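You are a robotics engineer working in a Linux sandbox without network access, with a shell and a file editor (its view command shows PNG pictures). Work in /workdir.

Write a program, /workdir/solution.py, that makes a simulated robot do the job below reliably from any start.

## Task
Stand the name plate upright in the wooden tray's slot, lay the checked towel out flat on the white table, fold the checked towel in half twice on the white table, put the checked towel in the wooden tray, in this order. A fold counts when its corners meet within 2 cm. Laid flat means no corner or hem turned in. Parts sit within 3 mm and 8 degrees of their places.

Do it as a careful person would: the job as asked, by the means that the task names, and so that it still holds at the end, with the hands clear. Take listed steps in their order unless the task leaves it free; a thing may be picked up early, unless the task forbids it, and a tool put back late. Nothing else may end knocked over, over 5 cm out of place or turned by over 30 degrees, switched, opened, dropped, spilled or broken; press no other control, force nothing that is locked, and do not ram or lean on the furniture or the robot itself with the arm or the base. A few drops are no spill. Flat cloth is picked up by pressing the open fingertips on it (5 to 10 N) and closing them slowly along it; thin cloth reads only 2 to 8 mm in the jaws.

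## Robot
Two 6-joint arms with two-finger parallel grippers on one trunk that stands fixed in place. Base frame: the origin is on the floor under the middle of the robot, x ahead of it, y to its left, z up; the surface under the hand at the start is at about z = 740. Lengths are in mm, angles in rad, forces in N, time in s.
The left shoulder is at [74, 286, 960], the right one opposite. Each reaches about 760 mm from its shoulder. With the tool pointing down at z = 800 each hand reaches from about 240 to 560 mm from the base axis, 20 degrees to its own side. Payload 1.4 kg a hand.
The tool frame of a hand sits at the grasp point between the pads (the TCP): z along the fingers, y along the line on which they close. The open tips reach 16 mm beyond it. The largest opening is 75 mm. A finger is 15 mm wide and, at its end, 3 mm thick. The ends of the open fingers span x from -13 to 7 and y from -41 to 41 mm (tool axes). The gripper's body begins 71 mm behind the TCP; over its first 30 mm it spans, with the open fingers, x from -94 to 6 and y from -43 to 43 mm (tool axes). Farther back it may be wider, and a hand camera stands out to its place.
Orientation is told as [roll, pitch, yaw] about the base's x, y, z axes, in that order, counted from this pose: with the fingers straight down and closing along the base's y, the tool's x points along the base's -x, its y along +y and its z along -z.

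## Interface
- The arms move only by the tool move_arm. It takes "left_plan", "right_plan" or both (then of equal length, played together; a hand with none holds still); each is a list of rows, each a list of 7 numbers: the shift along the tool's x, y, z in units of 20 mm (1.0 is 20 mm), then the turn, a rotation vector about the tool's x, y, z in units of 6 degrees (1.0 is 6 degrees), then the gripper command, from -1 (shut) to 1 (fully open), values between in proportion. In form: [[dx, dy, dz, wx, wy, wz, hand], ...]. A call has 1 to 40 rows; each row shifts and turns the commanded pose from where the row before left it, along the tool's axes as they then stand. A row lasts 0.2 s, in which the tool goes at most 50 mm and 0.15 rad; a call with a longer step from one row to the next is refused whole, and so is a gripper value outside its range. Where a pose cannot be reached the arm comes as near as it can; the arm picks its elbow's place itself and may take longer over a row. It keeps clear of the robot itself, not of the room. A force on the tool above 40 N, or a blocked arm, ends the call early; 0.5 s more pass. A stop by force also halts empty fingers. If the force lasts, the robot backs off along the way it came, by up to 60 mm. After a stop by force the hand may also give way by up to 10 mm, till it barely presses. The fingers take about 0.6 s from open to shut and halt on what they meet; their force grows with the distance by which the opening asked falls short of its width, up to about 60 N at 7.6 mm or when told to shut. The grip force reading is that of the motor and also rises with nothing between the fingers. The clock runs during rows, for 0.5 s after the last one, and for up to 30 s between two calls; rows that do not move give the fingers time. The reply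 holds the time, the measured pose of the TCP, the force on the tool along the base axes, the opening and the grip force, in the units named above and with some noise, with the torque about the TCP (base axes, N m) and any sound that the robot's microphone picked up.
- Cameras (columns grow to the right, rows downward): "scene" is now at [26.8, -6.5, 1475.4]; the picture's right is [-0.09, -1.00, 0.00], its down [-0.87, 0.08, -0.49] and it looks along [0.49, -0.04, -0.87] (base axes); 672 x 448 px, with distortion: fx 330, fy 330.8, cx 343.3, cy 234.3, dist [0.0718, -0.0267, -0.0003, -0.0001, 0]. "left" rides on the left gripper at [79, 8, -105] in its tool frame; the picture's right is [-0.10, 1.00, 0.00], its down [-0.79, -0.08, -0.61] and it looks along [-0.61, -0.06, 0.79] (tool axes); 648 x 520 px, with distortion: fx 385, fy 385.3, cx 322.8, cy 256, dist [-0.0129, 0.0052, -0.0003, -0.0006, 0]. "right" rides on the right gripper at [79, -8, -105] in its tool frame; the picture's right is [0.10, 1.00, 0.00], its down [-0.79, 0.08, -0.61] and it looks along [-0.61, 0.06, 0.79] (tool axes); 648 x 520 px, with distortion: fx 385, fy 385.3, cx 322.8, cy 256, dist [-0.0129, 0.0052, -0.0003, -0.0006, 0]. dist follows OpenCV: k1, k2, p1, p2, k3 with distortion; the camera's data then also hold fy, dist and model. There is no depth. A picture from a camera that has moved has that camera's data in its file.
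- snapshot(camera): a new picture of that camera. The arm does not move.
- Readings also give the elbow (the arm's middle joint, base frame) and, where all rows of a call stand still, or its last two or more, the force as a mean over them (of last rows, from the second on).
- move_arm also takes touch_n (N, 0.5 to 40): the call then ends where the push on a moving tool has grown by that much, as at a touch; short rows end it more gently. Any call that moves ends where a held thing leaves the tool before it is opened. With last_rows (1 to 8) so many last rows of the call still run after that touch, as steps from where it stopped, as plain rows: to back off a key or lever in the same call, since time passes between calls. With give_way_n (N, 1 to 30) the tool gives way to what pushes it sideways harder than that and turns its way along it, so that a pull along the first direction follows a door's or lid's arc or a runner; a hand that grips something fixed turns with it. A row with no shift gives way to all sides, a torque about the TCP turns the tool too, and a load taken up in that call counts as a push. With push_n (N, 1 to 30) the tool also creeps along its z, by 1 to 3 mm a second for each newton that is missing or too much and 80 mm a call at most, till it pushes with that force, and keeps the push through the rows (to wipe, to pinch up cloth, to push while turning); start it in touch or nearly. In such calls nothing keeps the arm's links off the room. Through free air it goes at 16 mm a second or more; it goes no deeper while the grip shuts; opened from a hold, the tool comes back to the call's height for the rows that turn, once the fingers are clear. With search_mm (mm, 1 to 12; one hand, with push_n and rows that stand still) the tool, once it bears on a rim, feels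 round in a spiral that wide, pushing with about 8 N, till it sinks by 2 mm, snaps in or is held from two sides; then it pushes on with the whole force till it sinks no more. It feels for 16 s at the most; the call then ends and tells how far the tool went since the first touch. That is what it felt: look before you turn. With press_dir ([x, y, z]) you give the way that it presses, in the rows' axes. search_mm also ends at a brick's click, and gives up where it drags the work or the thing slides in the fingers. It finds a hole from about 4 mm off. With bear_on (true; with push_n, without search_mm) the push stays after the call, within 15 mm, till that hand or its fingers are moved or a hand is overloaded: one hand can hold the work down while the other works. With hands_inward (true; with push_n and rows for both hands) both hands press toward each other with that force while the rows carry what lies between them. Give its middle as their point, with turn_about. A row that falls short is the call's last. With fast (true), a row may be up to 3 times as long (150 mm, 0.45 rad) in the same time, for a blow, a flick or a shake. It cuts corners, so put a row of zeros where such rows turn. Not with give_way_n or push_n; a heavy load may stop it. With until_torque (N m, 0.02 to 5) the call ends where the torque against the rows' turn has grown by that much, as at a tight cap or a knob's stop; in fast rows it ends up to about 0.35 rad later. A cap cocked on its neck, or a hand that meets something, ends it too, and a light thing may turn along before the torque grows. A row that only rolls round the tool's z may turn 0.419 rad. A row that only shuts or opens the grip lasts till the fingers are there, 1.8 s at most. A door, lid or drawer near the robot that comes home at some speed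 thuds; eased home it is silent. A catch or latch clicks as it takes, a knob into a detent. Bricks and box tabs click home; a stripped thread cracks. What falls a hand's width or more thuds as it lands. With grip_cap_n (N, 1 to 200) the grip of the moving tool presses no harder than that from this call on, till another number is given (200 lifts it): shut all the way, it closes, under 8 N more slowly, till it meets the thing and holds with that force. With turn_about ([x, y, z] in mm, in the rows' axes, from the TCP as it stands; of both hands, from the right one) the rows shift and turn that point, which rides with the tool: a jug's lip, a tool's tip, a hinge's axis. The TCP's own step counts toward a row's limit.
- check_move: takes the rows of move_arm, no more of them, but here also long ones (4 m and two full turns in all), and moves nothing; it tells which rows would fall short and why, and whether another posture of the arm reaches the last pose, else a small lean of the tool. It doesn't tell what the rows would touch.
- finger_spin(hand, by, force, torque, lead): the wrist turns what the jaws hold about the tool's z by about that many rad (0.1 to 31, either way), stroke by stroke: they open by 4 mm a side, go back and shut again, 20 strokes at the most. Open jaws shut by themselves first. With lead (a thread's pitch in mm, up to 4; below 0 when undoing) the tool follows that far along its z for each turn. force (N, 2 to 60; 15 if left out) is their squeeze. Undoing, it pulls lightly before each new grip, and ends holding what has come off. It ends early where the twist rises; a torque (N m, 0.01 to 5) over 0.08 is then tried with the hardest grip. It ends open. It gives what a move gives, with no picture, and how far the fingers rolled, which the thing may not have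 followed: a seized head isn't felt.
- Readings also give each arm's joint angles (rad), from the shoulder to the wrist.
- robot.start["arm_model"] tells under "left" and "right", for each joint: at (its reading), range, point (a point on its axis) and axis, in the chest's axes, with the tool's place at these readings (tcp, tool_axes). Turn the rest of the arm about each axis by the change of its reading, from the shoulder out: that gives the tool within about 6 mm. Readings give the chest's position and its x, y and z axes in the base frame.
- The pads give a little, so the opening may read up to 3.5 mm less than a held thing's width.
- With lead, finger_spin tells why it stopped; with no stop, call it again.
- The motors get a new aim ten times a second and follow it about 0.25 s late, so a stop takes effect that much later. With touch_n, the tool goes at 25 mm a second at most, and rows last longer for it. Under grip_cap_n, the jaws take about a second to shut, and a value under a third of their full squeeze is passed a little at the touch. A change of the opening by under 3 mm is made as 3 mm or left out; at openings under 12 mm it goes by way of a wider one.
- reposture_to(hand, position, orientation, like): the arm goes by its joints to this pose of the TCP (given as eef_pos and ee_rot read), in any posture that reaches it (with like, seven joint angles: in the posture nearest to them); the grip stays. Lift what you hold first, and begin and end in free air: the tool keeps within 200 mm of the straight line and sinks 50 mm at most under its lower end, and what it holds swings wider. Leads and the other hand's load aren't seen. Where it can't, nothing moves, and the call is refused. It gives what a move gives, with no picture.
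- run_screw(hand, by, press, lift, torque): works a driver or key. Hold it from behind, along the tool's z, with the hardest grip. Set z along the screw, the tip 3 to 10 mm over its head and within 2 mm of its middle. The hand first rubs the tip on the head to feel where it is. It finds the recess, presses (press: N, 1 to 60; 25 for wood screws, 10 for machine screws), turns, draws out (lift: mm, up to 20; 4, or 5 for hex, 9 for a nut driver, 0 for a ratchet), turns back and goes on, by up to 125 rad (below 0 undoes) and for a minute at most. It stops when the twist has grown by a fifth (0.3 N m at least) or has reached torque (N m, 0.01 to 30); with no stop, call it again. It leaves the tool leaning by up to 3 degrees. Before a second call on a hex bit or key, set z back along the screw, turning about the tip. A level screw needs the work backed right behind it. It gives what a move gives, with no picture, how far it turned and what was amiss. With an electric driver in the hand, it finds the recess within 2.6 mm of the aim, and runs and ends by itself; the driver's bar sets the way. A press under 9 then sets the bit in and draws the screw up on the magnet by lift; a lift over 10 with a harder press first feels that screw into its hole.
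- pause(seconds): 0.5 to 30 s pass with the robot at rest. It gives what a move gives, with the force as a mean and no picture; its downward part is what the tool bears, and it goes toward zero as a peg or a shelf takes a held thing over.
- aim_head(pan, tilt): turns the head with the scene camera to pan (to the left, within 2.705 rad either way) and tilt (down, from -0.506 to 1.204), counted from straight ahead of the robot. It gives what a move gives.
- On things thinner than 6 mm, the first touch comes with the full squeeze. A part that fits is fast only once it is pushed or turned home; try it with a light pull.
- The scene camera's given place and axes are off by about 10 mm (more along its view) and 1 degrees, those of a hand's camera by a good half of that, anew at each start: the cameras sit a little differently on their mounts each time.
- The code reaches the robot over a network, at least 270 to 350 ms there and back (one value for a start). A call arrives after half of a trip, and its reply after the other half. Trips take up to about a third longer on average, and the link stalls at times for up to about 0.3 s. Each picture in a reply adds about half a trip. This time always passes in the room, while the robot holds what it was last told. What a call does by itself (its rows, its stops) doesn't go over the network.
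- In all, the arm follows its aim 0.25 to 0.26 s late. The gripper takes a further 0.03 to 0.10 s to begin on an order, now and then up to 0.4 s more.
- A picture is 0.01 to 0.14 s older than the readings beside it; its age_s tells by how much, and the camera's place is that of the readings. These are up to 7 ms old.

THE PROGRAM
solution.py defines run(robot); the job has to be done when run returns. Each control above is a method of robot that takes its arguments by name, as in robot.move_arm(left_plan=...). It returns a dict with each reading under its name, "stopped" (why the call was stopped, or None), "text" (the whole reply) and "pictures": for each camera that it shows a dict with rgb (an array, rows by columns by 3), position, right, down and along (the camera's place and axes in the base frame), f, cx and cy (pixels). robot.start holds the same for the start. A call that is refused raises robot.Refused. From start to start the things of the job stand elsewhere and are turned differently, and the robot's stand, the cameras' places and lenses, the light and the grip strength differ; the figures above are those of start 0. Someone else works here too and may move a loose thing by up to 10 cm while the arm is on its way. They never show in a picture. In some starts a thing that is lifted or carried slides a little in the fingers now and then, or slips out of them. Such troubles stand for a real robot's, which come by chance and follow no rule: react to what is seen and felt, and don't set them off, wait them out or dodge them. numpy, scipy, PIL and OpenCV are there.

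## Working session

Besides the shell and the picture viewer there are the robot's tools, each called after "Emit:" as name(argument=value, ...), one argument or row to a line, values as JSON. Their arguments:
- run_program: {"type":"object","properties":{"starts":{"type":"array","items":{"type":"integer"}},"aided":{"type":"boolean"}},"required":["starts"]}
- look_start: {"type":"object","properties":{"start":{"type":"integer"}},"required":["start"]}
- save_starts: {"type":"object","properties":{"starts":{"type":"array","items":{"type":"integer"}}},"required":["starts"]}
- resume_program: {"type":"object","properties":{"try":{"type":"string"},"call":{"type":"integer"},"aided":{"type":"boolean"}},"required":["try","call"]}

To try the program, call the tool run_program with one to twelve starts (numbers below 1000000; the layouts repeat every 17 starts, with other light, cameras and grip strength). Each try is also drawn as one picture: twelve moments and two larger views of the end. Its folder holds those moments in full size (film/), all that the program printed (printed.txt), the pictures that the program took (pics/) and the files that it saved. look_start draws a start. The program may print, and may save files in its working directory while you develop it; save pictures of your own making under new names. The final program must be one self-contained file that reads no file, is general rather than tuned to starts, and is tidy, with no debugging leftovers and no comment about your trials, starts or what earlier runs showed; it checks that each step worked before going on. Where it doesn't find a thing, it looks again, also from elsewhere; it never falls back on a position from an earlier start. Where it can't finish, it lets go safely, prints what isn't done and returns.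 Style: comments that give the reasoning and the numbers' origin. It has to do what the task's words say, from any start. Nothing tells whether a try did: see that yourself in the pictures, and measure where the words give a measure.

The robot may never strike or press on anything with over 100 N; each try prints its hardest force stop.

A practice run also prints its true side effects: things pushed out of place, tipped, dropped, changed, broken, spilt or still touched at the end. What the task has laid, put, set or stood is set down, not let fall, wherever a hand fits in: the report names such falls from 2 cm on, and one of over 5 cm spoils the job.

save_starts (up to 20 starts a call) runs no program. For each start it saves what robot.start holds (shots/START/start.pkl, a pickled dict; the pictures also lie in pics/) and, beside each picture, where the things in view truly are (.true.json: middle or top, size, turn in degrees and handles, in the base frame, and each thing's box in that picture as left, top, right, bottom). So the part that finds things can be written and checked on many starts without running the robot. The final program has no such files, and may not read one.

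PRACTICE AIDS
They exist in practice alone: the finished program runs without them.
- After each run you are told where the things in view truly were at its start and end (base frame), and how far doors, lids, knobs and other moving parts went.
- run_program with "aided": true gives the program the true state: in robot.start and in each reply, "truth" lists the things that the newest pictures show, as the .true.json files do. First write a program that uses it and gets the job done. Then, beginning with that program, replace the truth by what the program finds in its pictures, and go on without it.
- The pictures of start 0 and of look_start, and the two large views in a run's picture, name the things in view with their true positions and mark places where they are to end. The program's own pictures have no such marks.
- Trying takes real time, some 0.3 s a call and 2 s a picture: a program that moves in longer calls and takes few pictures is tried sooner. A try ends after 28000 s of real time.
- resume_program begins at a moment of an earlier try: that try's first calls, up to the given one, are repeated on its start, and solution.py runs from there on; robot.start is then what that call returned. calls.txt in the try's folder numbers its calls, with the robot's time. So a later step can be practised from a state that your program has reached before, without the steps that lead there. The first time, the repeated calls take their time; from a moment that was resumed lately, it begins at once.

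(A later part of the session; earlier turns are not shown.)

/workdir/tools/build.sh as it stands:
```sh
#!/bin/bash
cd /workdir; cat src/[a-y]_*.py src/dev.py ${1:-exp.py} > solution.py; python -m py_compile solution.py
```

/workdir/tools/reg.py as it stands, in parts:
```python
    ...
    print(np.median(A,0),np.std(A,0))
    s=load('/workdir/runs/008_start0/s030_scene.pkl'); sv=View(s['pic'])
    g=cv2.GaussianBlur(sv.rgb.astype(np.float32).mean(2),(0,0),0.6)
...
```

```bash
cd /workdir; cat tools/f.sh; cat tmp/eF.py; cat tools/embed.py; cat tools/fl.py
```

```text
#!/bin/bash
cd /workdir; (cat tmp/cal$1.py; echo "V=dict($2)"; cat tmp/e${3:-F}.py) > exp.py; tools/build.sh; python -c "import solution"
def run(robot):
    global BITE; BITE=V.get("B",BITE)
    r,s=resumed(robot,CAL); f=Folding(s); b=s.body
    try: f.run(V.get('a',0),rad(V.get('toward',0)),V.get('way',1),V.get('z',3))
    except Exception as e: blame(e); say('not done', repr(e))
    say(V,''.join(l for l in open('log.txt') if 'offset' not in l and 'level' not in l)[-5500:])
"""embed.py run start : CAL literal for resumed runs"""
import sys; sys.path.insert(0,'/workdir/tools')
from off import *
run,i=sys.argv[1],int(sys.argv[2]); t,m,e,table=pickle.load(open(f'runs/{run}_start{i}/cal.pkl','rb'))[:4]; b=body(i)
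L=lambda a: np.round(np.array(a,float),6).tolist()
print('CAL =',dict(tray=L(t),table=L(table),mount={c:L(v) for c,v in m.items()},error={c:L(v) for c,v in e.items()},seat={h:(L(p),L(R)) for h,(p,R) in b.seat.items()}))
import sys,re
run=sys.argv[1]; pat=sys.argv[2]
for s in sys.argv[3:]:
    L=open(f'/workdir/runs/{run}_start{s}/log.txt').read().split('\n')
    for l in L:
        if re.search(pat,l): print(s, re.sub(r'\s+',' ',l.replace('FOLD ','').replace('true ','').replace('gaps ','g').replace(', ',',').replace('. ',' ').replace('.]',']'))[:190])
```

```bash
cd /workdir; for s in 6 11 14 8 0; do echo "== $s"; n=$(grep -n flanks runs/141_start$s/log.txt | head -1 | cut -d: -f1); sed -n "$((n-2)),$((n+22))p" runs/141_start$s/log.txt | grep -v level | sed 's/  */ /g' | cut -c1-200 | head -14; done; cat tools/big.py
```

```text
== 6
 offset [-12. 4.] 0.98 70
 offset [0. 4.] 0.98 70
 flanks [0.4 0.5]
 flanks [-0.9 -0. ]
 miss [ 2.4 -0.1 0. ] [ 2.1 -0.7 0. ]
#167 l 422,149 y-92 w1.8 c2 d142
#167 r 420,-155 y87 w2.1 c0 d137
 span 318 lag 4
 slip [(array([362.2, 213.5, 746.4]), np.float64(50.0)), (array([361.6, -92.2, 747.2]), np.float64(50.0))]
#176 t379 FOLD [0. 0.] 0.0 [ 364. 222. 364. -103.] crease true 479,-167,0 455,-157,0 520,269,0 520,262,3 z [8, 0, 0, 0] 16 gaps [26, 7, 430, 430, 437, 424]
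 settle r 12 0.7
#184 t415 FOLD [431. 53.] -95.0 [436. 160.] packet1 true 215,66,0 207,42,0 -222,70,0 -215,70,3 z [8, 0, 0, 0] 17 gaps [25, 7, 430, 430, 437, 423]
#190 t433 FOLD [527. 153.] -143.0 [435. 161.] packet1 true 219,64,0 215,49,0 -219,65,0 -212,66,3 z [9, 1, 0, 0] 17 gaps [16, 7, 432, 435, 439, 428]
 end [ 7.7 -7.5] [-12.2 144.1] [-0.5 -1. ] [294.7 77.2] [389.7 -31.8]
== 11
 offset [0. 2.] 0.98 70
 offset [-2. 6.] 0.98 70
 flanks [-0.1 -0.9]
 flanks [-0.1 1.1]
 miss [2.8 0.3 0. ] [1.1 1.1 0. ]
 miss [-0.3 -0.3 0. ] [-1.9 -1.7 0. ]
#185 l 420,248 y-90 w2.0 c3 d155
#185 r 416,-51 y89 w2.1 c0 d139
 span 312 lag 5
 slip [(array([362.1, 250.9, 746.1]), np.float64(50.0)), (array([361. , -51.5, 747.2]), np.float64(50.0))]
#194 t394 FOLD [0. 0.] 0.0 [360. 255. 378. -58.] crease true 496,-95,0 478,-66,27 502,323,0 504,312,3 z [0, 9, 0, 0] 32 gaps [43, 11, 407, 390, 418, 379]
 settle l 10 0.5
#202 t429 FOLD [427. 101.] -92.0 [433. 172.] packet1 true 189,78,0 160,55,29 -224,64,0 -214,67,3 z [0, 8, 0, 0] 32 gaps [47, 11, 404, 386, 415, 375]
 settle r 10 0.1
== 14
 offset [-2. 4.] 0.97 70
 offset [-4. 4.] 0.96 70
 flanks [ 0.2 -0.4]
 flanks [0.2 1.1]
 miss [ 1.2 -1.3 0. ] [ 0.4 -0.3 0. ]
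#173 l 446,196 y-90 w1.9 c2 d156
#173 r 444,-106 y90 w2.2 c1 d144
 span 318 lag 6
 slip [(array([362. , 212.8, 747.2]), np.float64(50.0)), (array([361.6, -92.7, 746.7]), np.float64(50.0))]
#182 t384 FOLD [0. 0.] 0.0 [ 360. 219. 358. -100.] crease true 508,-148,3 494,-130,0 502,288,0 505,280,1 z [0, 7, 1, 3] 8 gaps [23, 8, 428, 418, 436, 410]
 settle r 13 0.7
 settle l 12 0.5
#191 t420 FOLD [431. 60.] -90.0 [437. 163.] packet1 true 207,78,4 189,64,0 -228,70,0 -221,72,1 z [0, 6, 0, 4] 8 gaps [23, 7, 429, 418, 436, 411]
#197 t439 FOLD [528. 151.] -143.0 [440. 161.] packet1 true 212,66,3 193,53,0 -225,56,0 -219,59,1 z [6, 0, 3, 0] 8 gaps [23, 6, 432, 419, 438, 413]
== 8
 offset [-6. -4.] 0.97 70
 offset [4. 4.] 0.97 70
 flanks [-0.6 -1.2]
 flanks [ 2.2 -0.2]
 miss [ 5.7 -0.3 0. ] [ 1.4 -0.3 0. ]
 miss [-1.5 1.2 0. ] [-0.9 -0.9 0. ]
#221 l 418,148 y-92 w2.3 c0 d130
#221 r 420,-149 y88 w2.3 c3 d140
 span 306 lag 8
 slip [(array([363.9, 205.6, 747.5]), np.float64(50.0)), (array([362.4, -86.5, 745.6]), np.float64(50.0))]
#230 t537 FOLD [0. 0.] 0.0 [364. 213. 369. -92.] crease true 491,265,0 507,264,1 489,-167,0 489,-96,0 z [3, 2, 0, 1] 26 gaps [16, 71, 361, 431, 432, 360]
 settle r 22 0.4
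 settle l 13 0.7
#239 t574 FOLD [424. 52.] -90.0 [434. 162.] packet1 true -212,59,0 -211,75,1 220,63,0 148,62,0 z [1, 2, 1, 0] 22 gaps [16, 72, 361, 432, 433, 360]
== 0
 offset [-6. 0.] 0.97 70
 offset [0. 2.] 0.97 70
 flanks [1.4 0.4]
 flanks [-0.2 -1.4]
 miss [ 2.7 -2.9 0. ] [ 3.4 -0.9 0. ]
 miss [-1.7 1.1 0. ] [ 1.5 -0.8 0. ]
#171 l 421,151 y-91 w2.3 c3 d156
#171 r 419,-152 y89 w1.9 c1 d147
 span 319 lag 5
 slip [(array([363.3, 214.1, 745.8]), np.float64(50.0)), (array([365. , -94.2, 748.1]), np.float64(50.0))]
#180 t372 FOLD [0. 0.] 0.0 [ 362. 220. 364. -101.] crease true 508,-147,2 509,-147,0 504,285,0 504,278,6 z [0, 8, 3, 0] 8 gaps [2, 9, 425, 432, 432, 425]
 settle r 9 0.4
 settle l 9 0.8
#189 t408 FOLD [432. 61.] -91.0 [440. 162.] packet1 true 208,78,2 208,79,0 -224,67,0 -217,67,5 z [0, 5, 1, 0] 8 gaps [2, 8, 426, 433, 433, 426]
"""big.py out res cols run:start:call ... : top views centred on the towel"""
import sys; sys.path.insert(0,'/workdir/tools')
from off import *
out,res,cols=sys.argv[1],float(sys.argv[2]),int(sys.argv[3]); ims=[]; cache={}
for a in sys.argv[4:]:
    run,i,k=a.split(':'); i=int(i); k=int(k)
    if (run,i) not in cache: cache[run,i]=tried(run,i)
    b,vs,t=cache[run,i]; k=k if k>=0 else [n for n,v in vs.items() if v.camera=='scene'][k]; v=vs[k]; tw=thing(v.rec,'checked towel'); tc=np.array(tw['own_corners'])
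    c=at_height((tc.min(0)+tc.max(0))/2,741.5); im=plane(v,c,vec(0,-1,0),vec(-1,0,0),260,200,res)
    im=np.clip(im*(215/np.percentile(im.max(2),90)),0,255).astype(np.uint8)
    for q in tc:
        z=q[2]; q=v.on_level(v.project(q),741.5)-c; q=(int((260-q[1])/res),int((200-q[0])/res))
        cv2.circle(im,q,2,(255,0,0),-1); cv2.putText(im,'%d'%(z-741),(q[0]+4,q[1]+12),0,0.4,(255,0,0),1)
    cv2.putText(im,'%s:%d #%d %s'%(run,i,k,tw['lies_open']),(3,13),0,0.45,(0,0,0),1,cv2.LINE_AA); ims.append(im)
cv2.imwrite(out,mont(ims,cols))
```

```bash
cd /workdir; cat src/d_towel.py; sed -n 1,140p src/j_job.py
```

```text
# ---------------------------------------------------------------- seeing the table and the towel

TABLE_SIZE = vec(590, 1070)       # as measured, like the towel's size
CHECK = 20.0                      # the towel is 22 by 16 checks
TOWEL = vec(440, 320)
CLOTH_Z = TABLE_Z + 1.5
RES = 2.0                         # mm a pixel in top views, about the scene camera's resolution


def level_grid(low, high):
    x, y = np.meshgrid(np.arange(low[0], high[0], RES), np.arange(low[1], high[1], RES), indexing="ij")
    return np.stack([x, y, np.full_like(x, CLOTH_Z)], -1)


def find_table(view, tray):
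    """The table top's (low, high) corners. It stands square to the robot, so each edge is a line with a
    gradient nearly all along it. The stand hides the near edge, which follows from the depth."""
    grid = level_grid((200, -1100), (1100, 1100))
    x, y = grid[:, 0, 0], grid[0, :, 1]
    red, yellow = view.hues(0.5)
    layers = [sample(image, view.project(grid)) for image in (np.log(view.rgb[..., 1] + np.float32(10)), 3 * red, 3 * yellow)]

    def edges(axis, part):
        slopes = [ndimage.gaussian_filter(layer, np.roll((2, 6), axis), order=np.roll((1, 0), axis)) for layer in layers]
        return np.percentile(np.linalg.norm(slopes, axis=0)[part], 20, axis=1 - axis)

    back = edges(0, np.s_[:, np.abs(y - tray[1] + np.sign(tray[1]) * 250) < 300]) * (np.abs(x - tray[0] - 300) < 180)
    far = x[np.argmax(back > 0.7 * back.max())]
    sides = edges(1, (x > far - 400) & (x < far - 15))
    pairs = sides * np.interp(y + TABLE_SIZE[1], y, ndimage.maximum_filter1d(sides, 21), right=0)
    right = y[np.argmax(pairs * (np.abs(y + TABLE_SIZE[1] / 2 - tray[1]) < TABLE_SIZE[1] / 2 - 70))]
    return vec(far - TABLE_SIZE[0], right), vec(far, right + TABLE_SIZE[1])


class Top:
    """The table from above, in units of the towel's red ink; the white checks look like the table."""

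    def __init__(self, view, table, tray):
        self.view, self.low = view, table[0] - 30
        grid = level_grid(self.low, table[1] + 30)
        self.points, pixels = grid[..., :2], view.project(grid)
        behind = view.on_level(pixels, RIM_Z + 30)
        on_tray = [(np.abs(into(tray, p)) < TRAY_HALF + (25, 8)).all(-1) for p in (grid, behind)]
        self.seen = (view.inside(pixels, 2) & (sample(view.hidden().astype(np.float32), pixels) < 0.5) &
                     (sample(view.rgb[..., 0], pixels) > 28) & ~on_tray[0] & ~on_tray[1] &
                     ((self.points > table[0] - 5) & (self.points < table[1] + 5)).all(-1))
        red = sample(view.hues(0.5)[0], pixels)
        # Against the table, log(R/G) measures 0.27 more on pink checks and 0.93 more on red ones.
        ink = np.interp(red - np.percentile(red[self.seen], 20), (0.03, 0.27, 0.5, 0.93), (0, 1, 1.5, 2))
        self.ink = (ink * self.seen).astype(np.float32)
        self.cloth = self.outline()

    def outline(self):
        """The patch that holds the most red checks, with the white ones filled in."""
        inked = cv2.morphologyEx((self.ink > 0.7).astype(np.uint8), cv2.MORPH_OPEN, np.ones((3, 3), np.uint8))
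        closed = cv2.morphologyEx(inked, cv2.MORPH_CLOSE, cv2.getStructuringElement(cv2.MORPH_ELLIPSE, (21, 21)))
        labels, _ = ndimage.label(ndimage.binary_fill_holes(closed))
        reds = np.bincount(labels.ravel(), ((self.ink > 1.6) & (labels > 0)).ravel())
        return (labels == reds.argmax()) & (reds.max() > 100)

    def share(self):
        return self.cloth.sum() * RES ** 2 / TOWEL.prod()

    def at(self, points, image=None):
        image = self.ink if image is None else image.astype(np.float32)
        return sample(image, ((points - self.low) / RES)[..., ::-1])

    def inner(self, depth):
        """The points that lie at least that deep inside the outline."""
        return self.points[cv2.distanceTransform(self.cloth.astype(np.uint8), cv2.DIST_L2, 5) * RES >= depth]

    def bare(self, clearance):
        """The points with nothing but table that far round them."""
        free = (self.seen & ~self.cloth).astype(np.uint8)
        return self.points[cv2.distanceTransform(free, cv2.DIST_L2, 5) * RES >= clearance]

    def offset(self, other, point, guess, radius, reach):
        """Where the cloth that lies round point here lies in the other view: the shift, within reach of
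        guess, and how alike the two then look (0 to 1)."""
        half, more = int(radius / RES), int(reach / RES)
        patch, window = (point + cells((-n, -n), (n + 1, n + 1)) * RES for n in (half, half + more))
        ours, weight = self.at(patch), self.at(patch, self.seen) * (np.linalg.norm(patch - point, axis=-1) < radius)
        theirs, seen = other.at(window + guess), other.at(window + guess, other.seen)
        sums = [cv2.matchTemplate(np.float32(a * seen), np.float32(b * weight), cv2.TM_CCORR)
                for a, b in ((theirs, ours), (theirs ** 2, 1), (1, ours ** 2))]
        likeness = sums[0] / np.sqrt(np.maximum(sums[1] * sums[2], 1.0))
        best = np.array(np.unravel_index(likeness.argmax(), likeness.shape))
        print("   offset", guess + (best - more) * RES, "%.2f" % likeness.max(), radius)
        return guess + (best - more) * RES, likeness.max()

    def within(self, tip, reach):
        """The point that lies deepest in the outline within reach of tip: at a corner, on its bisector."""
        depth = cv2.distanceTransform(self.cloth.astype(np.uint8), cv2.DIST_L2, 5)
        depth[np.linalg.norm(self.points - tip, axis=-1) > reach] = 0
        return self.points.reshape(-1, 2)[depth.argmax()] if depth.max() > 0 else tip

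    def ends(self, worth, count):
        """The points of the towel, 90 mm or more apart, for which worth, a function of points, is highest."""
        points, found = self.inner(1), []
        while len(points) and len(found) < count:
            found.append(points[np.argmax(worth(points))])
            points = points[np.linalg.norm(points - found[-1], axis=1) > 90]
        return found

    def extent(self, frame, low, high):
        """The box, in that frame, round all ink between low and high; None if there is next to none."""
        points = into(frame, self.points[self.cloth & (self.ink > 0.6)])
        points = points[((points > low) & (points < high)).all(1)]
        return np.percentile(points, (0.5, 99.5), axis=0) + [[-RES / 2], [RES / 2]] if len(points) > 100 else None

    def grain(self, point):
        """The heading of the threads round point, to a quarter turn: the checks' edges run along them."""
        slopes = as_complex(np.stack(np.gradient(ndimage.gaussian_filter(self.ink, 1)), -1))
        slopes = slopes[self.seen & (np.linalg.norm(self.points - point, axis=-1) < 35)]
        return float(np.angle((np.abs(slopes) * np.exp(4j * np.angle(slopes))).sum()) / 4)

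    def stripe(self, frame, low, high):
        """Where along that frame's x, to a period, the middle of an inked stripe lies between low and high."""
        points = out_of(frame, np.mgrid[low[0]:high[0]:RES, low[1]:high[1]:RES].transpose(1, 2, 0))
        seen = self.at(points, self.seen) > 0.9
        ink = (self.at(points) - (self.at(points) * seen).sum(0) / np.maximum(seen.sum(0), 1)) * seen
        return np.angle((ink * np.exp(1j * np.pi * into(frame, points)[..., 0] / CHECK)).sum()) * CHECK / np.pi

    def reds(self):
        """The middles of the red checks."""
        smooth = ndimage.gaussian_filter(self.ink, 4 / RES)
        peaks = self.points[(smooth == ndimage.maximum_filter(smooth, 9)) & (smooth > 1.35) & self.cloth]
        if not len(peaks):
            return peaks
        around = np.mgrid[-14:15:2, -14:15:2].reshape(2, -1).T
        around = around[np.linalg.norm(around, axis=1) < 15]
        for _ in range(3):
            weights = np.clip(self.at(peaks[:, None] + around) - 1.2, 1e-3, 0.5)
            peaks = peaks + weights @ around / weights.sum(1, keepdims=True)
        return peaks

    def sheets(self, reds=None):
        """The open parts of the towel, the largest first. Each starts from two red checks, if possible with a third at a right angle."""
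        reds = self.reds() if reds is None else reds
        z = as_complex(reds)
        seeds, found, used = [], [], set()
        for i, j in zip(*np.nonzero(np.abs(np.abs(z - z[:, None]) - 2 * CHECK) < 5)):
            step = z[j] - z[i]
            seeds.append((abs(abs(step) - 2 * CHECK) + min(np.abs(z - z[i] - 1j * step).min(), 8), i, np.angle(step)))
        for _, i, angle in sorted(seeds):
            if i not in used:
                found.append(Sheet(self, reds, i, angle))
                used.update(found[-1].members)
        found.sort(key=lambda sheet: -len(sheet.members))
        return [sheet for k, sheet in enumerate(found)
                if all(np.isin(sheet.members, larger.members).mean() < 0.5 for larger in found[:k])]


def reds_in_tray(view, tray):
    """The area of red checks, in mm2, that shows inside the tray and round its rim. Their
    log(R/G) exceeds log(G/B) by 0.55; on the wood it falls short by 0.1."""
    places = cells((-95, -75), (96, 76)) * RES
    red, yellow = view.hues(0.5)
    points = out_of(tray, places)
    reds = sample(red - yellow, view.project(np.dstack([points, np.full(points.shape[:2], RIM_Z - 8)]))) > 0.3
    inside = (np.abs(places) < TRAY_HALF + 4).all(-1)
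    return (reds & inside).sum() * RES ** 2, (reds & ~inside).sum() * RES ** 2


def as_complex(points):
    return np.asarray(points, float) @ (1, 1j)


def cells(low, high):
    return np.mgrid[low[0]:high[0], low[1]:high[1]].transpose(1, 2, 0)


def on_towel(points):
    return ((points > 0) & (points < TOWEL)).all(-1)


Corner = namedtuple("Corner", "flaw frame")       # frame: (x, y, yaw), with the cloth in its first quadrant
CORNERS = [vec(x * TOWEL[0], y * TOWEL[1], k * np.pi / 2) for k, (x, y) in enumerate(((0, 0), (1, 0), (1, 1), (0, 1)))]
ROUND_CORNER = (cells((-1, -1), (3, 3)).reshape(-1, 2) + 0.5) * CHECK      # 3 by 3 checks and the table next to them
CLEAN = 0.36        # a corner that lies flat has a flaw of 0.05 to 0.3, one with a check missing over 0.55


class Sheet:
    """An open part of the towel, followed from red check to red check. Places on the cloth are
    counted in mm from corner 0, with x along a long hem."""

    def __init__(self, top, reds, seed, angle):
        self.top, self.turn = top, np.exp(1j * angle)
        self.members, self.on_cloth, self.on_table = [seed], np.zeros((1, 2)), reds[[seed]]
        steps = 2 * CHECK * np.array([(1, 0), (0, 1), (-1, 0), (0, -1)])
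        while True:
            nexts, joined = np.unique((self.on_cloth[:, None] + steps).reshape(-1, 2), axis=0, return_counts=True)
            misses = as_complex(reds) - as_complex(self.place(nexts))[:, None]
            back = as_complex(self.on_table)[np.linalg.norm(nexts[:, None] - self.on_cloth, axis=-1).argmin(1)]
            misses /= np.exp(1j * np.angle(back - as_complex(self.place(nexts)) + 1e-9))[:, None]
            # A ridge brings the next check nearer, but hardly takes it aside.
            gaps = np.hypot(misses.real / np.where(misses.real > 0, 2.5, 1), misses.imag) / np.minimum(joined, 1.5)[:, None]
            gaps[:, self.members] = gaps[np.isin(as_complex(nexts), as_complex(self.on_cloth))] = np.inf
            fits = gaps.min(1) < min(gaps.min() + 1.5, 5.5)       # the surest ones first
            if not fits.any():
                break
            self.members += list(gaps.argmin(1)[fits])
            self.on_cloth, self.on_table = np.vstack([self.on_cloth, nexts[fits]]), reds[self.members]
        self.find_hems()
        self.corners = [Corner(self.flaws(out_of(corner, ROUND_CORNER)), self.frames(corner[:2]) + (0, 0, corner[2]))
                        for corner in CORNERS]

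    def frames(self, points):
        """Where these places of the cloth lie and how it is turned there: a rigid fit to the checks near each."""
        m, z, q = as_complex(self.on_cloth), as_complex(self.on_table), as_complex(points)[..., None]
        squares = np.abs(q - m) ** 2
        wide, close = (np.exp((squares.min(-1, keepdims=True) - squares) / (2 * s * s)) for s in (70, 25))
        wide, close = wide / wide.sum(-1, keepdims=True), close / close.sum(-1, keepdims=True)
        turn = (wide * (z - (wide @ z)[..., None]) * np.conj(m - (wide @ m)[..., None])).sum(-1) + 20 * self.turn
        place = close @ z + turn / np.abs(turn) * (q[..., 0] - close @ m)
        return np.stack([place.real, place.imag, np.angle(turn)], -1)

    def place(self, points):
        return self.frames(points)[..., :2]

    def pattern(self, points):
        """Two sets of stripes add up to 0 (white), 1 (pink) or 2 (red)."""
        return (np.abs(wrap(points - self.on_cloth[0], 2 * CHECK)) < CHECK / 2).sum(-1)

    def find_hems(self):
        """Lays the towel's rectangle at the place that looks most like a corner and takes in most checks."""
        options = []
        for turn in np.arange(4) * np.pi / 2:
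            tips = (self.on_cloth[:, None] - out_of(vec(0, 0, turn), (cells((0, 0), (2, 2)) + 0.5) * CHECK).reshape(-1, 2))
            tips = tips.reshape(-1, 2)
            flaws = self.flaws(tips[:, None] + out_of(vec(0, 0, turn), ROUND_CORNER))
            for k in np.argsort(flaws)[:4]:
                for frame in (np.r_[tips[k], turn], np.r_[out_of(np.r_[tips[k], turn], (TOWEL[1], 0)), turn + np.pi / 2]):
                    checks = into(frame, self.on_cloth)       # in doubt, the hem that shows more is the long one
                    options.append((on_towel(checks).sum() - 30 * min(flaws[k], 0.5) - flaws[k] + np.ptp(checks[:, 0]) / 1e4, frame))
        frame = max(options, key=lambda option: option[0])[1]
        self.on_cloth, self.turn = into(frame, self.on_cloth).round(), self.turn * np.exp(1j * frame[2])

    def errors(self, points, inside, unseen=0.6):
        """How far the ink at these places is from the expected one; a check that is missing is off by 1 or 2."""
        places = self.place(points)
        return np.where(self.top.at(places, self.top.seen) > 0.5,
                        np.abs(self.top.at(places) - self.pattern(points) * inside), unseen)

    def flaws(self, points):
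        """The three worst errors round a corner. The fingers often hide the outer checks, which is no flaw by itself."""
        errors = self.errors(points, ROUND_CORNER.min(1) > 0, np.where(ROUND_CORNER.max(1) < 2 * CHECK, 0.47, 0.3))
        return np.sqrt(np.mean(np.sort(errors)[..., -3:] ** 2, -1))

    def faults(self):
        """For each of the towel's checks, whether it is not where it belongs."""
        checks = (cells((0, 0), np.int32(TOWEL / CHECK)) + 0.5) * CHECK
        return self.errors(checks, 1) > 0.6

    def insets(self, k):
        """How far from its two ends the hem that starts at corner k first lies open for three checks, on bare table."""
        count = int(TOWEL[k % 2] / CHECK)
        checks = (cells((0, -1), (count, 3)) + 0.5) * CHECK
        good = (self.errors(out_of(CORNERS[k], checks), checks[..., 1] > 0) < 0.6).all(1)
        starts = np.flatnonzero(np.convolve(good, np.ones(3), "valid") == 3)
        return CHECK * (vec(starts[0], count - 3 - starts[-1]) if len(starts) else vec(count, count))

    def scale(self):
        """How large a mm of flat cloth shows, along and across: the camera's calibration leaves about 2 percent."""
        steps, runs = self.on_cloth[:, None] - self.on_cloth, np.linalg.norm(self.on_table[:, None] - self.on_table, axis=-1)
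        return vec(*(np.median(np.r_[runs[(steps == step).all(-1)] / (2 * CHECK), 1.0]) for step in 2 * CHECK * np.eye(2)))

    def slack(self):
        """By how much the shortest of the four hems is too short: ridges take that up."""
        tips = np.array([corner.frame[:2] for corner in self.corners])
        return float(np.max(np.tile(TOWEL * self.scale(), 2) - np.linalg.norm(np.roll(tips, -1, 0) - tips, axis=1)))

    def white_corner(self):
        return int(np.argmin([self.pattern(out_of(corner, (CHECK / 2, CHECK / 2))) for corner in CORNERS]))

    def tip_ink(self, k, close, shift):
        """How much ink a close view shows at the tip of corner k, against the same piece of each hem two checks on."""
        tip, shares = cells((2, -4), (16, 5)).reshape(-1, 2) * 2 + 1.0, []
        for order in (1, -1):
            pieces = (out_of(CORNERS[k], (tip + (on, 0))[:, ::order]) for on in (0, 2 * CHECK))
            ours, usual = (close.at(self.place(piece) + shift).sum() for piece in pieces)
            shares.append(ours / max(usual, 10))
        print("   nick", k, "%.2f %.2f" % tuple(shares))
        return np.mean(shares)

    def outline(self):
        """The frame (x, y, yaw) in the middle of all that shows ink, and its size along and across the checks."""
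        frame = self.frames(self.on_cloth.mean(0))
        points = into(frame, self.top.points[self.top.cloth & (self.top.ink > 0.6)])
        low, high = np.percentile(points, (0.2, 99.8), axis=0)
        return np.r_[out_of(frame, (low + high) / 2), frame[2]], (high - low + RES) / self.scale()


# ---------------------------------------------------------------- the robot at the table

PRESS = 16.0               # the soft arm turns this overtravel into the 5 to 10 N that a pinch needs
HEAD_TILT = 1.05           # with the head straight, the scene camera then sees the whole table


class Station:
    """The robot with calibrated cameras, and where the tray stands."""

    def __init__(self, robot):
        self.robot, self.body = robot, Body(robot)
        self.tray = self.table = self.near = self.surveyed = None

    def park(self, hands=HANDS):
        """Beside the table's near corners the arms hide nothing from the scene camera."""
        goals = {h: (vec(250, SIDE[h] * 520, 980), tool_down(SIDE[h] * np.pi / 4)) for h in hands}
        goals = {h: goal for h, goal in goals.items() if norm(self.body.aim(h)[0] - goal[0]) > 15}
        if goals:
            self.body.move(goals, step=45, by_joints=True)
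            self.body.settle(goals)

    def hand_view(self, hand, tip, yaw, lean=0.0):
        pose = self.body.arm[hand].reach(tip, np.radians(yaw), np.radians(lean))
        if pose is None:
            return None
        self.body.move({hand: pose}, step=45, by_joints=True, grip=1.0)
        return self.body.look(hand)

    def head_view(self, pan=0.0):
        self.robot.aim_head(pan=float(pan), tilt=HEAD_TILT)
        return self.body.look("scene")

    def find_tray(self):
        """With the head straight first, then turned to either side."""
        for pan in (0.0, -0.6, 0.6, -0.3):
            view = self.head_view(pan)
            tray = tray_pose(view)
            if tray is not None:
                return tray, view
        raise Trouble("the wooden tray is not to be seen")

    def survey(self):
        """Shows the tray to all three cameras and calibrates them on it. Turning the head brings the
        tray to the part of the scene picture where the towel will be."""
        self.park()
        for _ in range(3):
            tray, first = self.find_tray()
            x, y, side = tray[0], tray[1], np.sign(tray[1])
            self.near = "left" if side > 0 else "right"
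            far = OTHER[self.near]
            views = [first] + [self.head_view(heading(tray) + side * turn) for turn in (-0.1, 0.45)]
            self.robot.aim_head(pan=0.0, tilt=HEAD_TILT)
            views += [self.hand_view(far, vec(min(x - 110, 380), side * min(abs(y) - 340, 40), 880), 0),   # for the fingertips
                      self.hand_view(far, vec(min(x - 130, 370), side * min(abs(y) - 170, 130), 1020), side * 50, 10),
                      self.hand_view(far, vec(min(x - 20, 450), side * min(abs(y) - 220, 130), 980), side * 90, 15)]
            self.park([far])
            views += [self.hand_view(self.near, vec(x - 110, y - side * 300, 880), -side * 10),
                      self.hand_view(self.near, vec(x - 80, y - side * 50, 930), side * 90),
                      self.hand_view(self.near, vec(x - 130, y, 840), 0, -15),
                      self.hand_view(self.near, vec(x - 130, y, 950), 0)]
            self.park([self.near])
            if norm((self.find_tray()[0] - tray) * (1, 1, 150)) > 5:
                continue                                    # it was moved meanwhile
            self.surveyed = [view for view in views if view is not None], tray
            self.tray, agreeing = calibrate(self.body, *self.surveyed)
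            if len(agreeing) >= 6 and len(set(agreeing)) == 3:
                self.table = find_table(self.body.correct(first), self.tray)
                return
        raise Trouble("the cameras do not agree on the tray")

    def look_at_table(self, holding=()):
        """The table from above, with the free hands out of the way. The tray may have been moved."""
        self.park([hand for hand in HANDS if hand not in holding])
        view = self.body.look("scene")
        tray = None if holding else tray_pose(view)
        if tray is not None:
            self.tray = tray
        return Top(view, self.table, self.tray)

    def find_towel(self):
        """From above; failing that with the head turned to either side, and by each hand's camera along the stand's edge."""
        top = self.look_at_table()
        for pan in (0.6, -0.6):
            if not top.cloth.any():
                top = Top(self.head_view(pan), self.table, self.tray)
                self.robot.aim_head(pan=0.0, tilt=HEAD_TILT)
        for hand in HANDS:
            if not top.cloth.any():
                view = self.hand_view(hand, vec(300, SIDE[hand] * 200, 980), -SIDE[hand] * 90)
                top = top if view is None else Top(view, self.table, self.tray)
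                self.park()
        if not top.cloth.any():
            raise Trouble("the towel is not to be seen on the table")
        return top

    def feel_table(self):
        """A pinch needs both fingertips level within a degree, which the cameras alone don't give. So
        each hand bears on the bare table with one fingertip and then the other, in two directions."""
        body, touches = self.body, []
        for hand in HANDS:
            base = body.arm[hand].base[:2]
            for _ in range(3):
                spots = self.look_at_table().bare(70)
                spots = spots[(np.linalg.norm(spots - base, axis=1) < 450) & (spots[:, 0] > 280)]
                if not len(spots):
                    break
                spot = spots[np.linalg.norm(spots - vec(420, SIDE[hand] * 150), axis=1).argmin()]
                felt = []
                for yaw in (0.0, -SIDE[hand] * np.pi / 2):
                    for side in (-1, 1):
                        R = tool_down(yaw, 0.0, side * np.radians(-5))
                        p = at_height(spot, TABLE_Z) - TIP * R[:, 2]
                        if side < 0:
                            body.move({hand: (p + 45 * UP, R)}, by_joints=True, grip=1.0)
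                        body.move({hand: [(p + 12 * UP, R)] * (side < 0) + [(p - PRESS * UP, R)]}, step=9, rest=2)
                        felt.append((hand, side, body.reading(hand)))
                    body.move({hand: (p + 60 * UP, R)}, step=20)
                if np.linalg.norm(self.look_at_table().bare(50) - spot, axis=1).min() < 5:    # and it still is bare
                    touches += felt
                    break
        calibrate(body, *self.surveyed, touches)

    def clear(self, hand, poses, grip):
        """Whether the arm passes these poses without meeting a limit or the robot's stand."""
        if min(self.body.arm[hand].margin(*pose) for pose in poses) < 0.1:
            return False
        rows, (p0, R0) = [], self.body.told[hand]
        for p, R in (self.body.arm[hand].read(*pose) for pose in poses):
            rows.append([float(v) for v in np.r_[R0.T @ (p - p0) / ROW_MM, rotvec(R0.T @ R) / ROW_RAD, grip]])
            p0, R0 = p, R
        return "fall short" not in self.robot.check_move(**{hand + "_plan": rows})["text"]


# ---------------------------------------------------------------- step 1: the name plate

SURE = 0.55                # the lettering scores 0.7 to 0.9, other things under 0.4
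PAD = vec(-3, 0, 8)        # the middle of the pads' last 16 mm, tool axes
PLATE_GRIP = vec(0, 0, 16)     # 12 mm under the top edge: the fingertips stay above the slot's box
```

```bash
cd /workdir; for s in 6 11 14 8; do ls runs/141_start$s/*_scene.pkl | sed 's/.*\/s//;s/_scene.pkl//' | tr '\n' ' '; echo; done; python tools/big.py tmp/a.png 1.0 4 141:6:159 141:11:176 141:14:165 141:8:212 141:6:184 141:11:202 141:14:191 141:8:239 2>&1 | tail -3
```

```text
003 005 007 026 053 063 064 074 075 076 080 089 105 120 125 147 184 190 218 237 
003 005 007 026 075 085 086 096 097 106 118 134 140 163 202 209 240 272 290 
003 005 007 026 053 063 064 074 075 076 080 090 107 124 131 154 191 197 236 264 283 292 299 305 336 
003 005 007 026 056 066 067 077 078 079 083 091 105 122 127 128 132 140 158 173 178 201 239 245 275 294 
    b,vs,t=cache[run,i]; k=k if k>=0 else [n for n,v in vs.items() if v.camera=='scene'][k]; v=vs[k]; tw=thing(v.rec,'checked towel'); tc=np.array(tw['own_corners'])
                                                                                               ~~^^^
KeyError: 159
```

```bash
cd /workdir; python tools/big.py tmp/a.png 1.0 4 141:6:147 141:11:163 141:14:154 141:8:201 141:6:184 141:11:202 141:14:191 141:8:239 2>&1 | tail -3
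```

```text
(no output)
```

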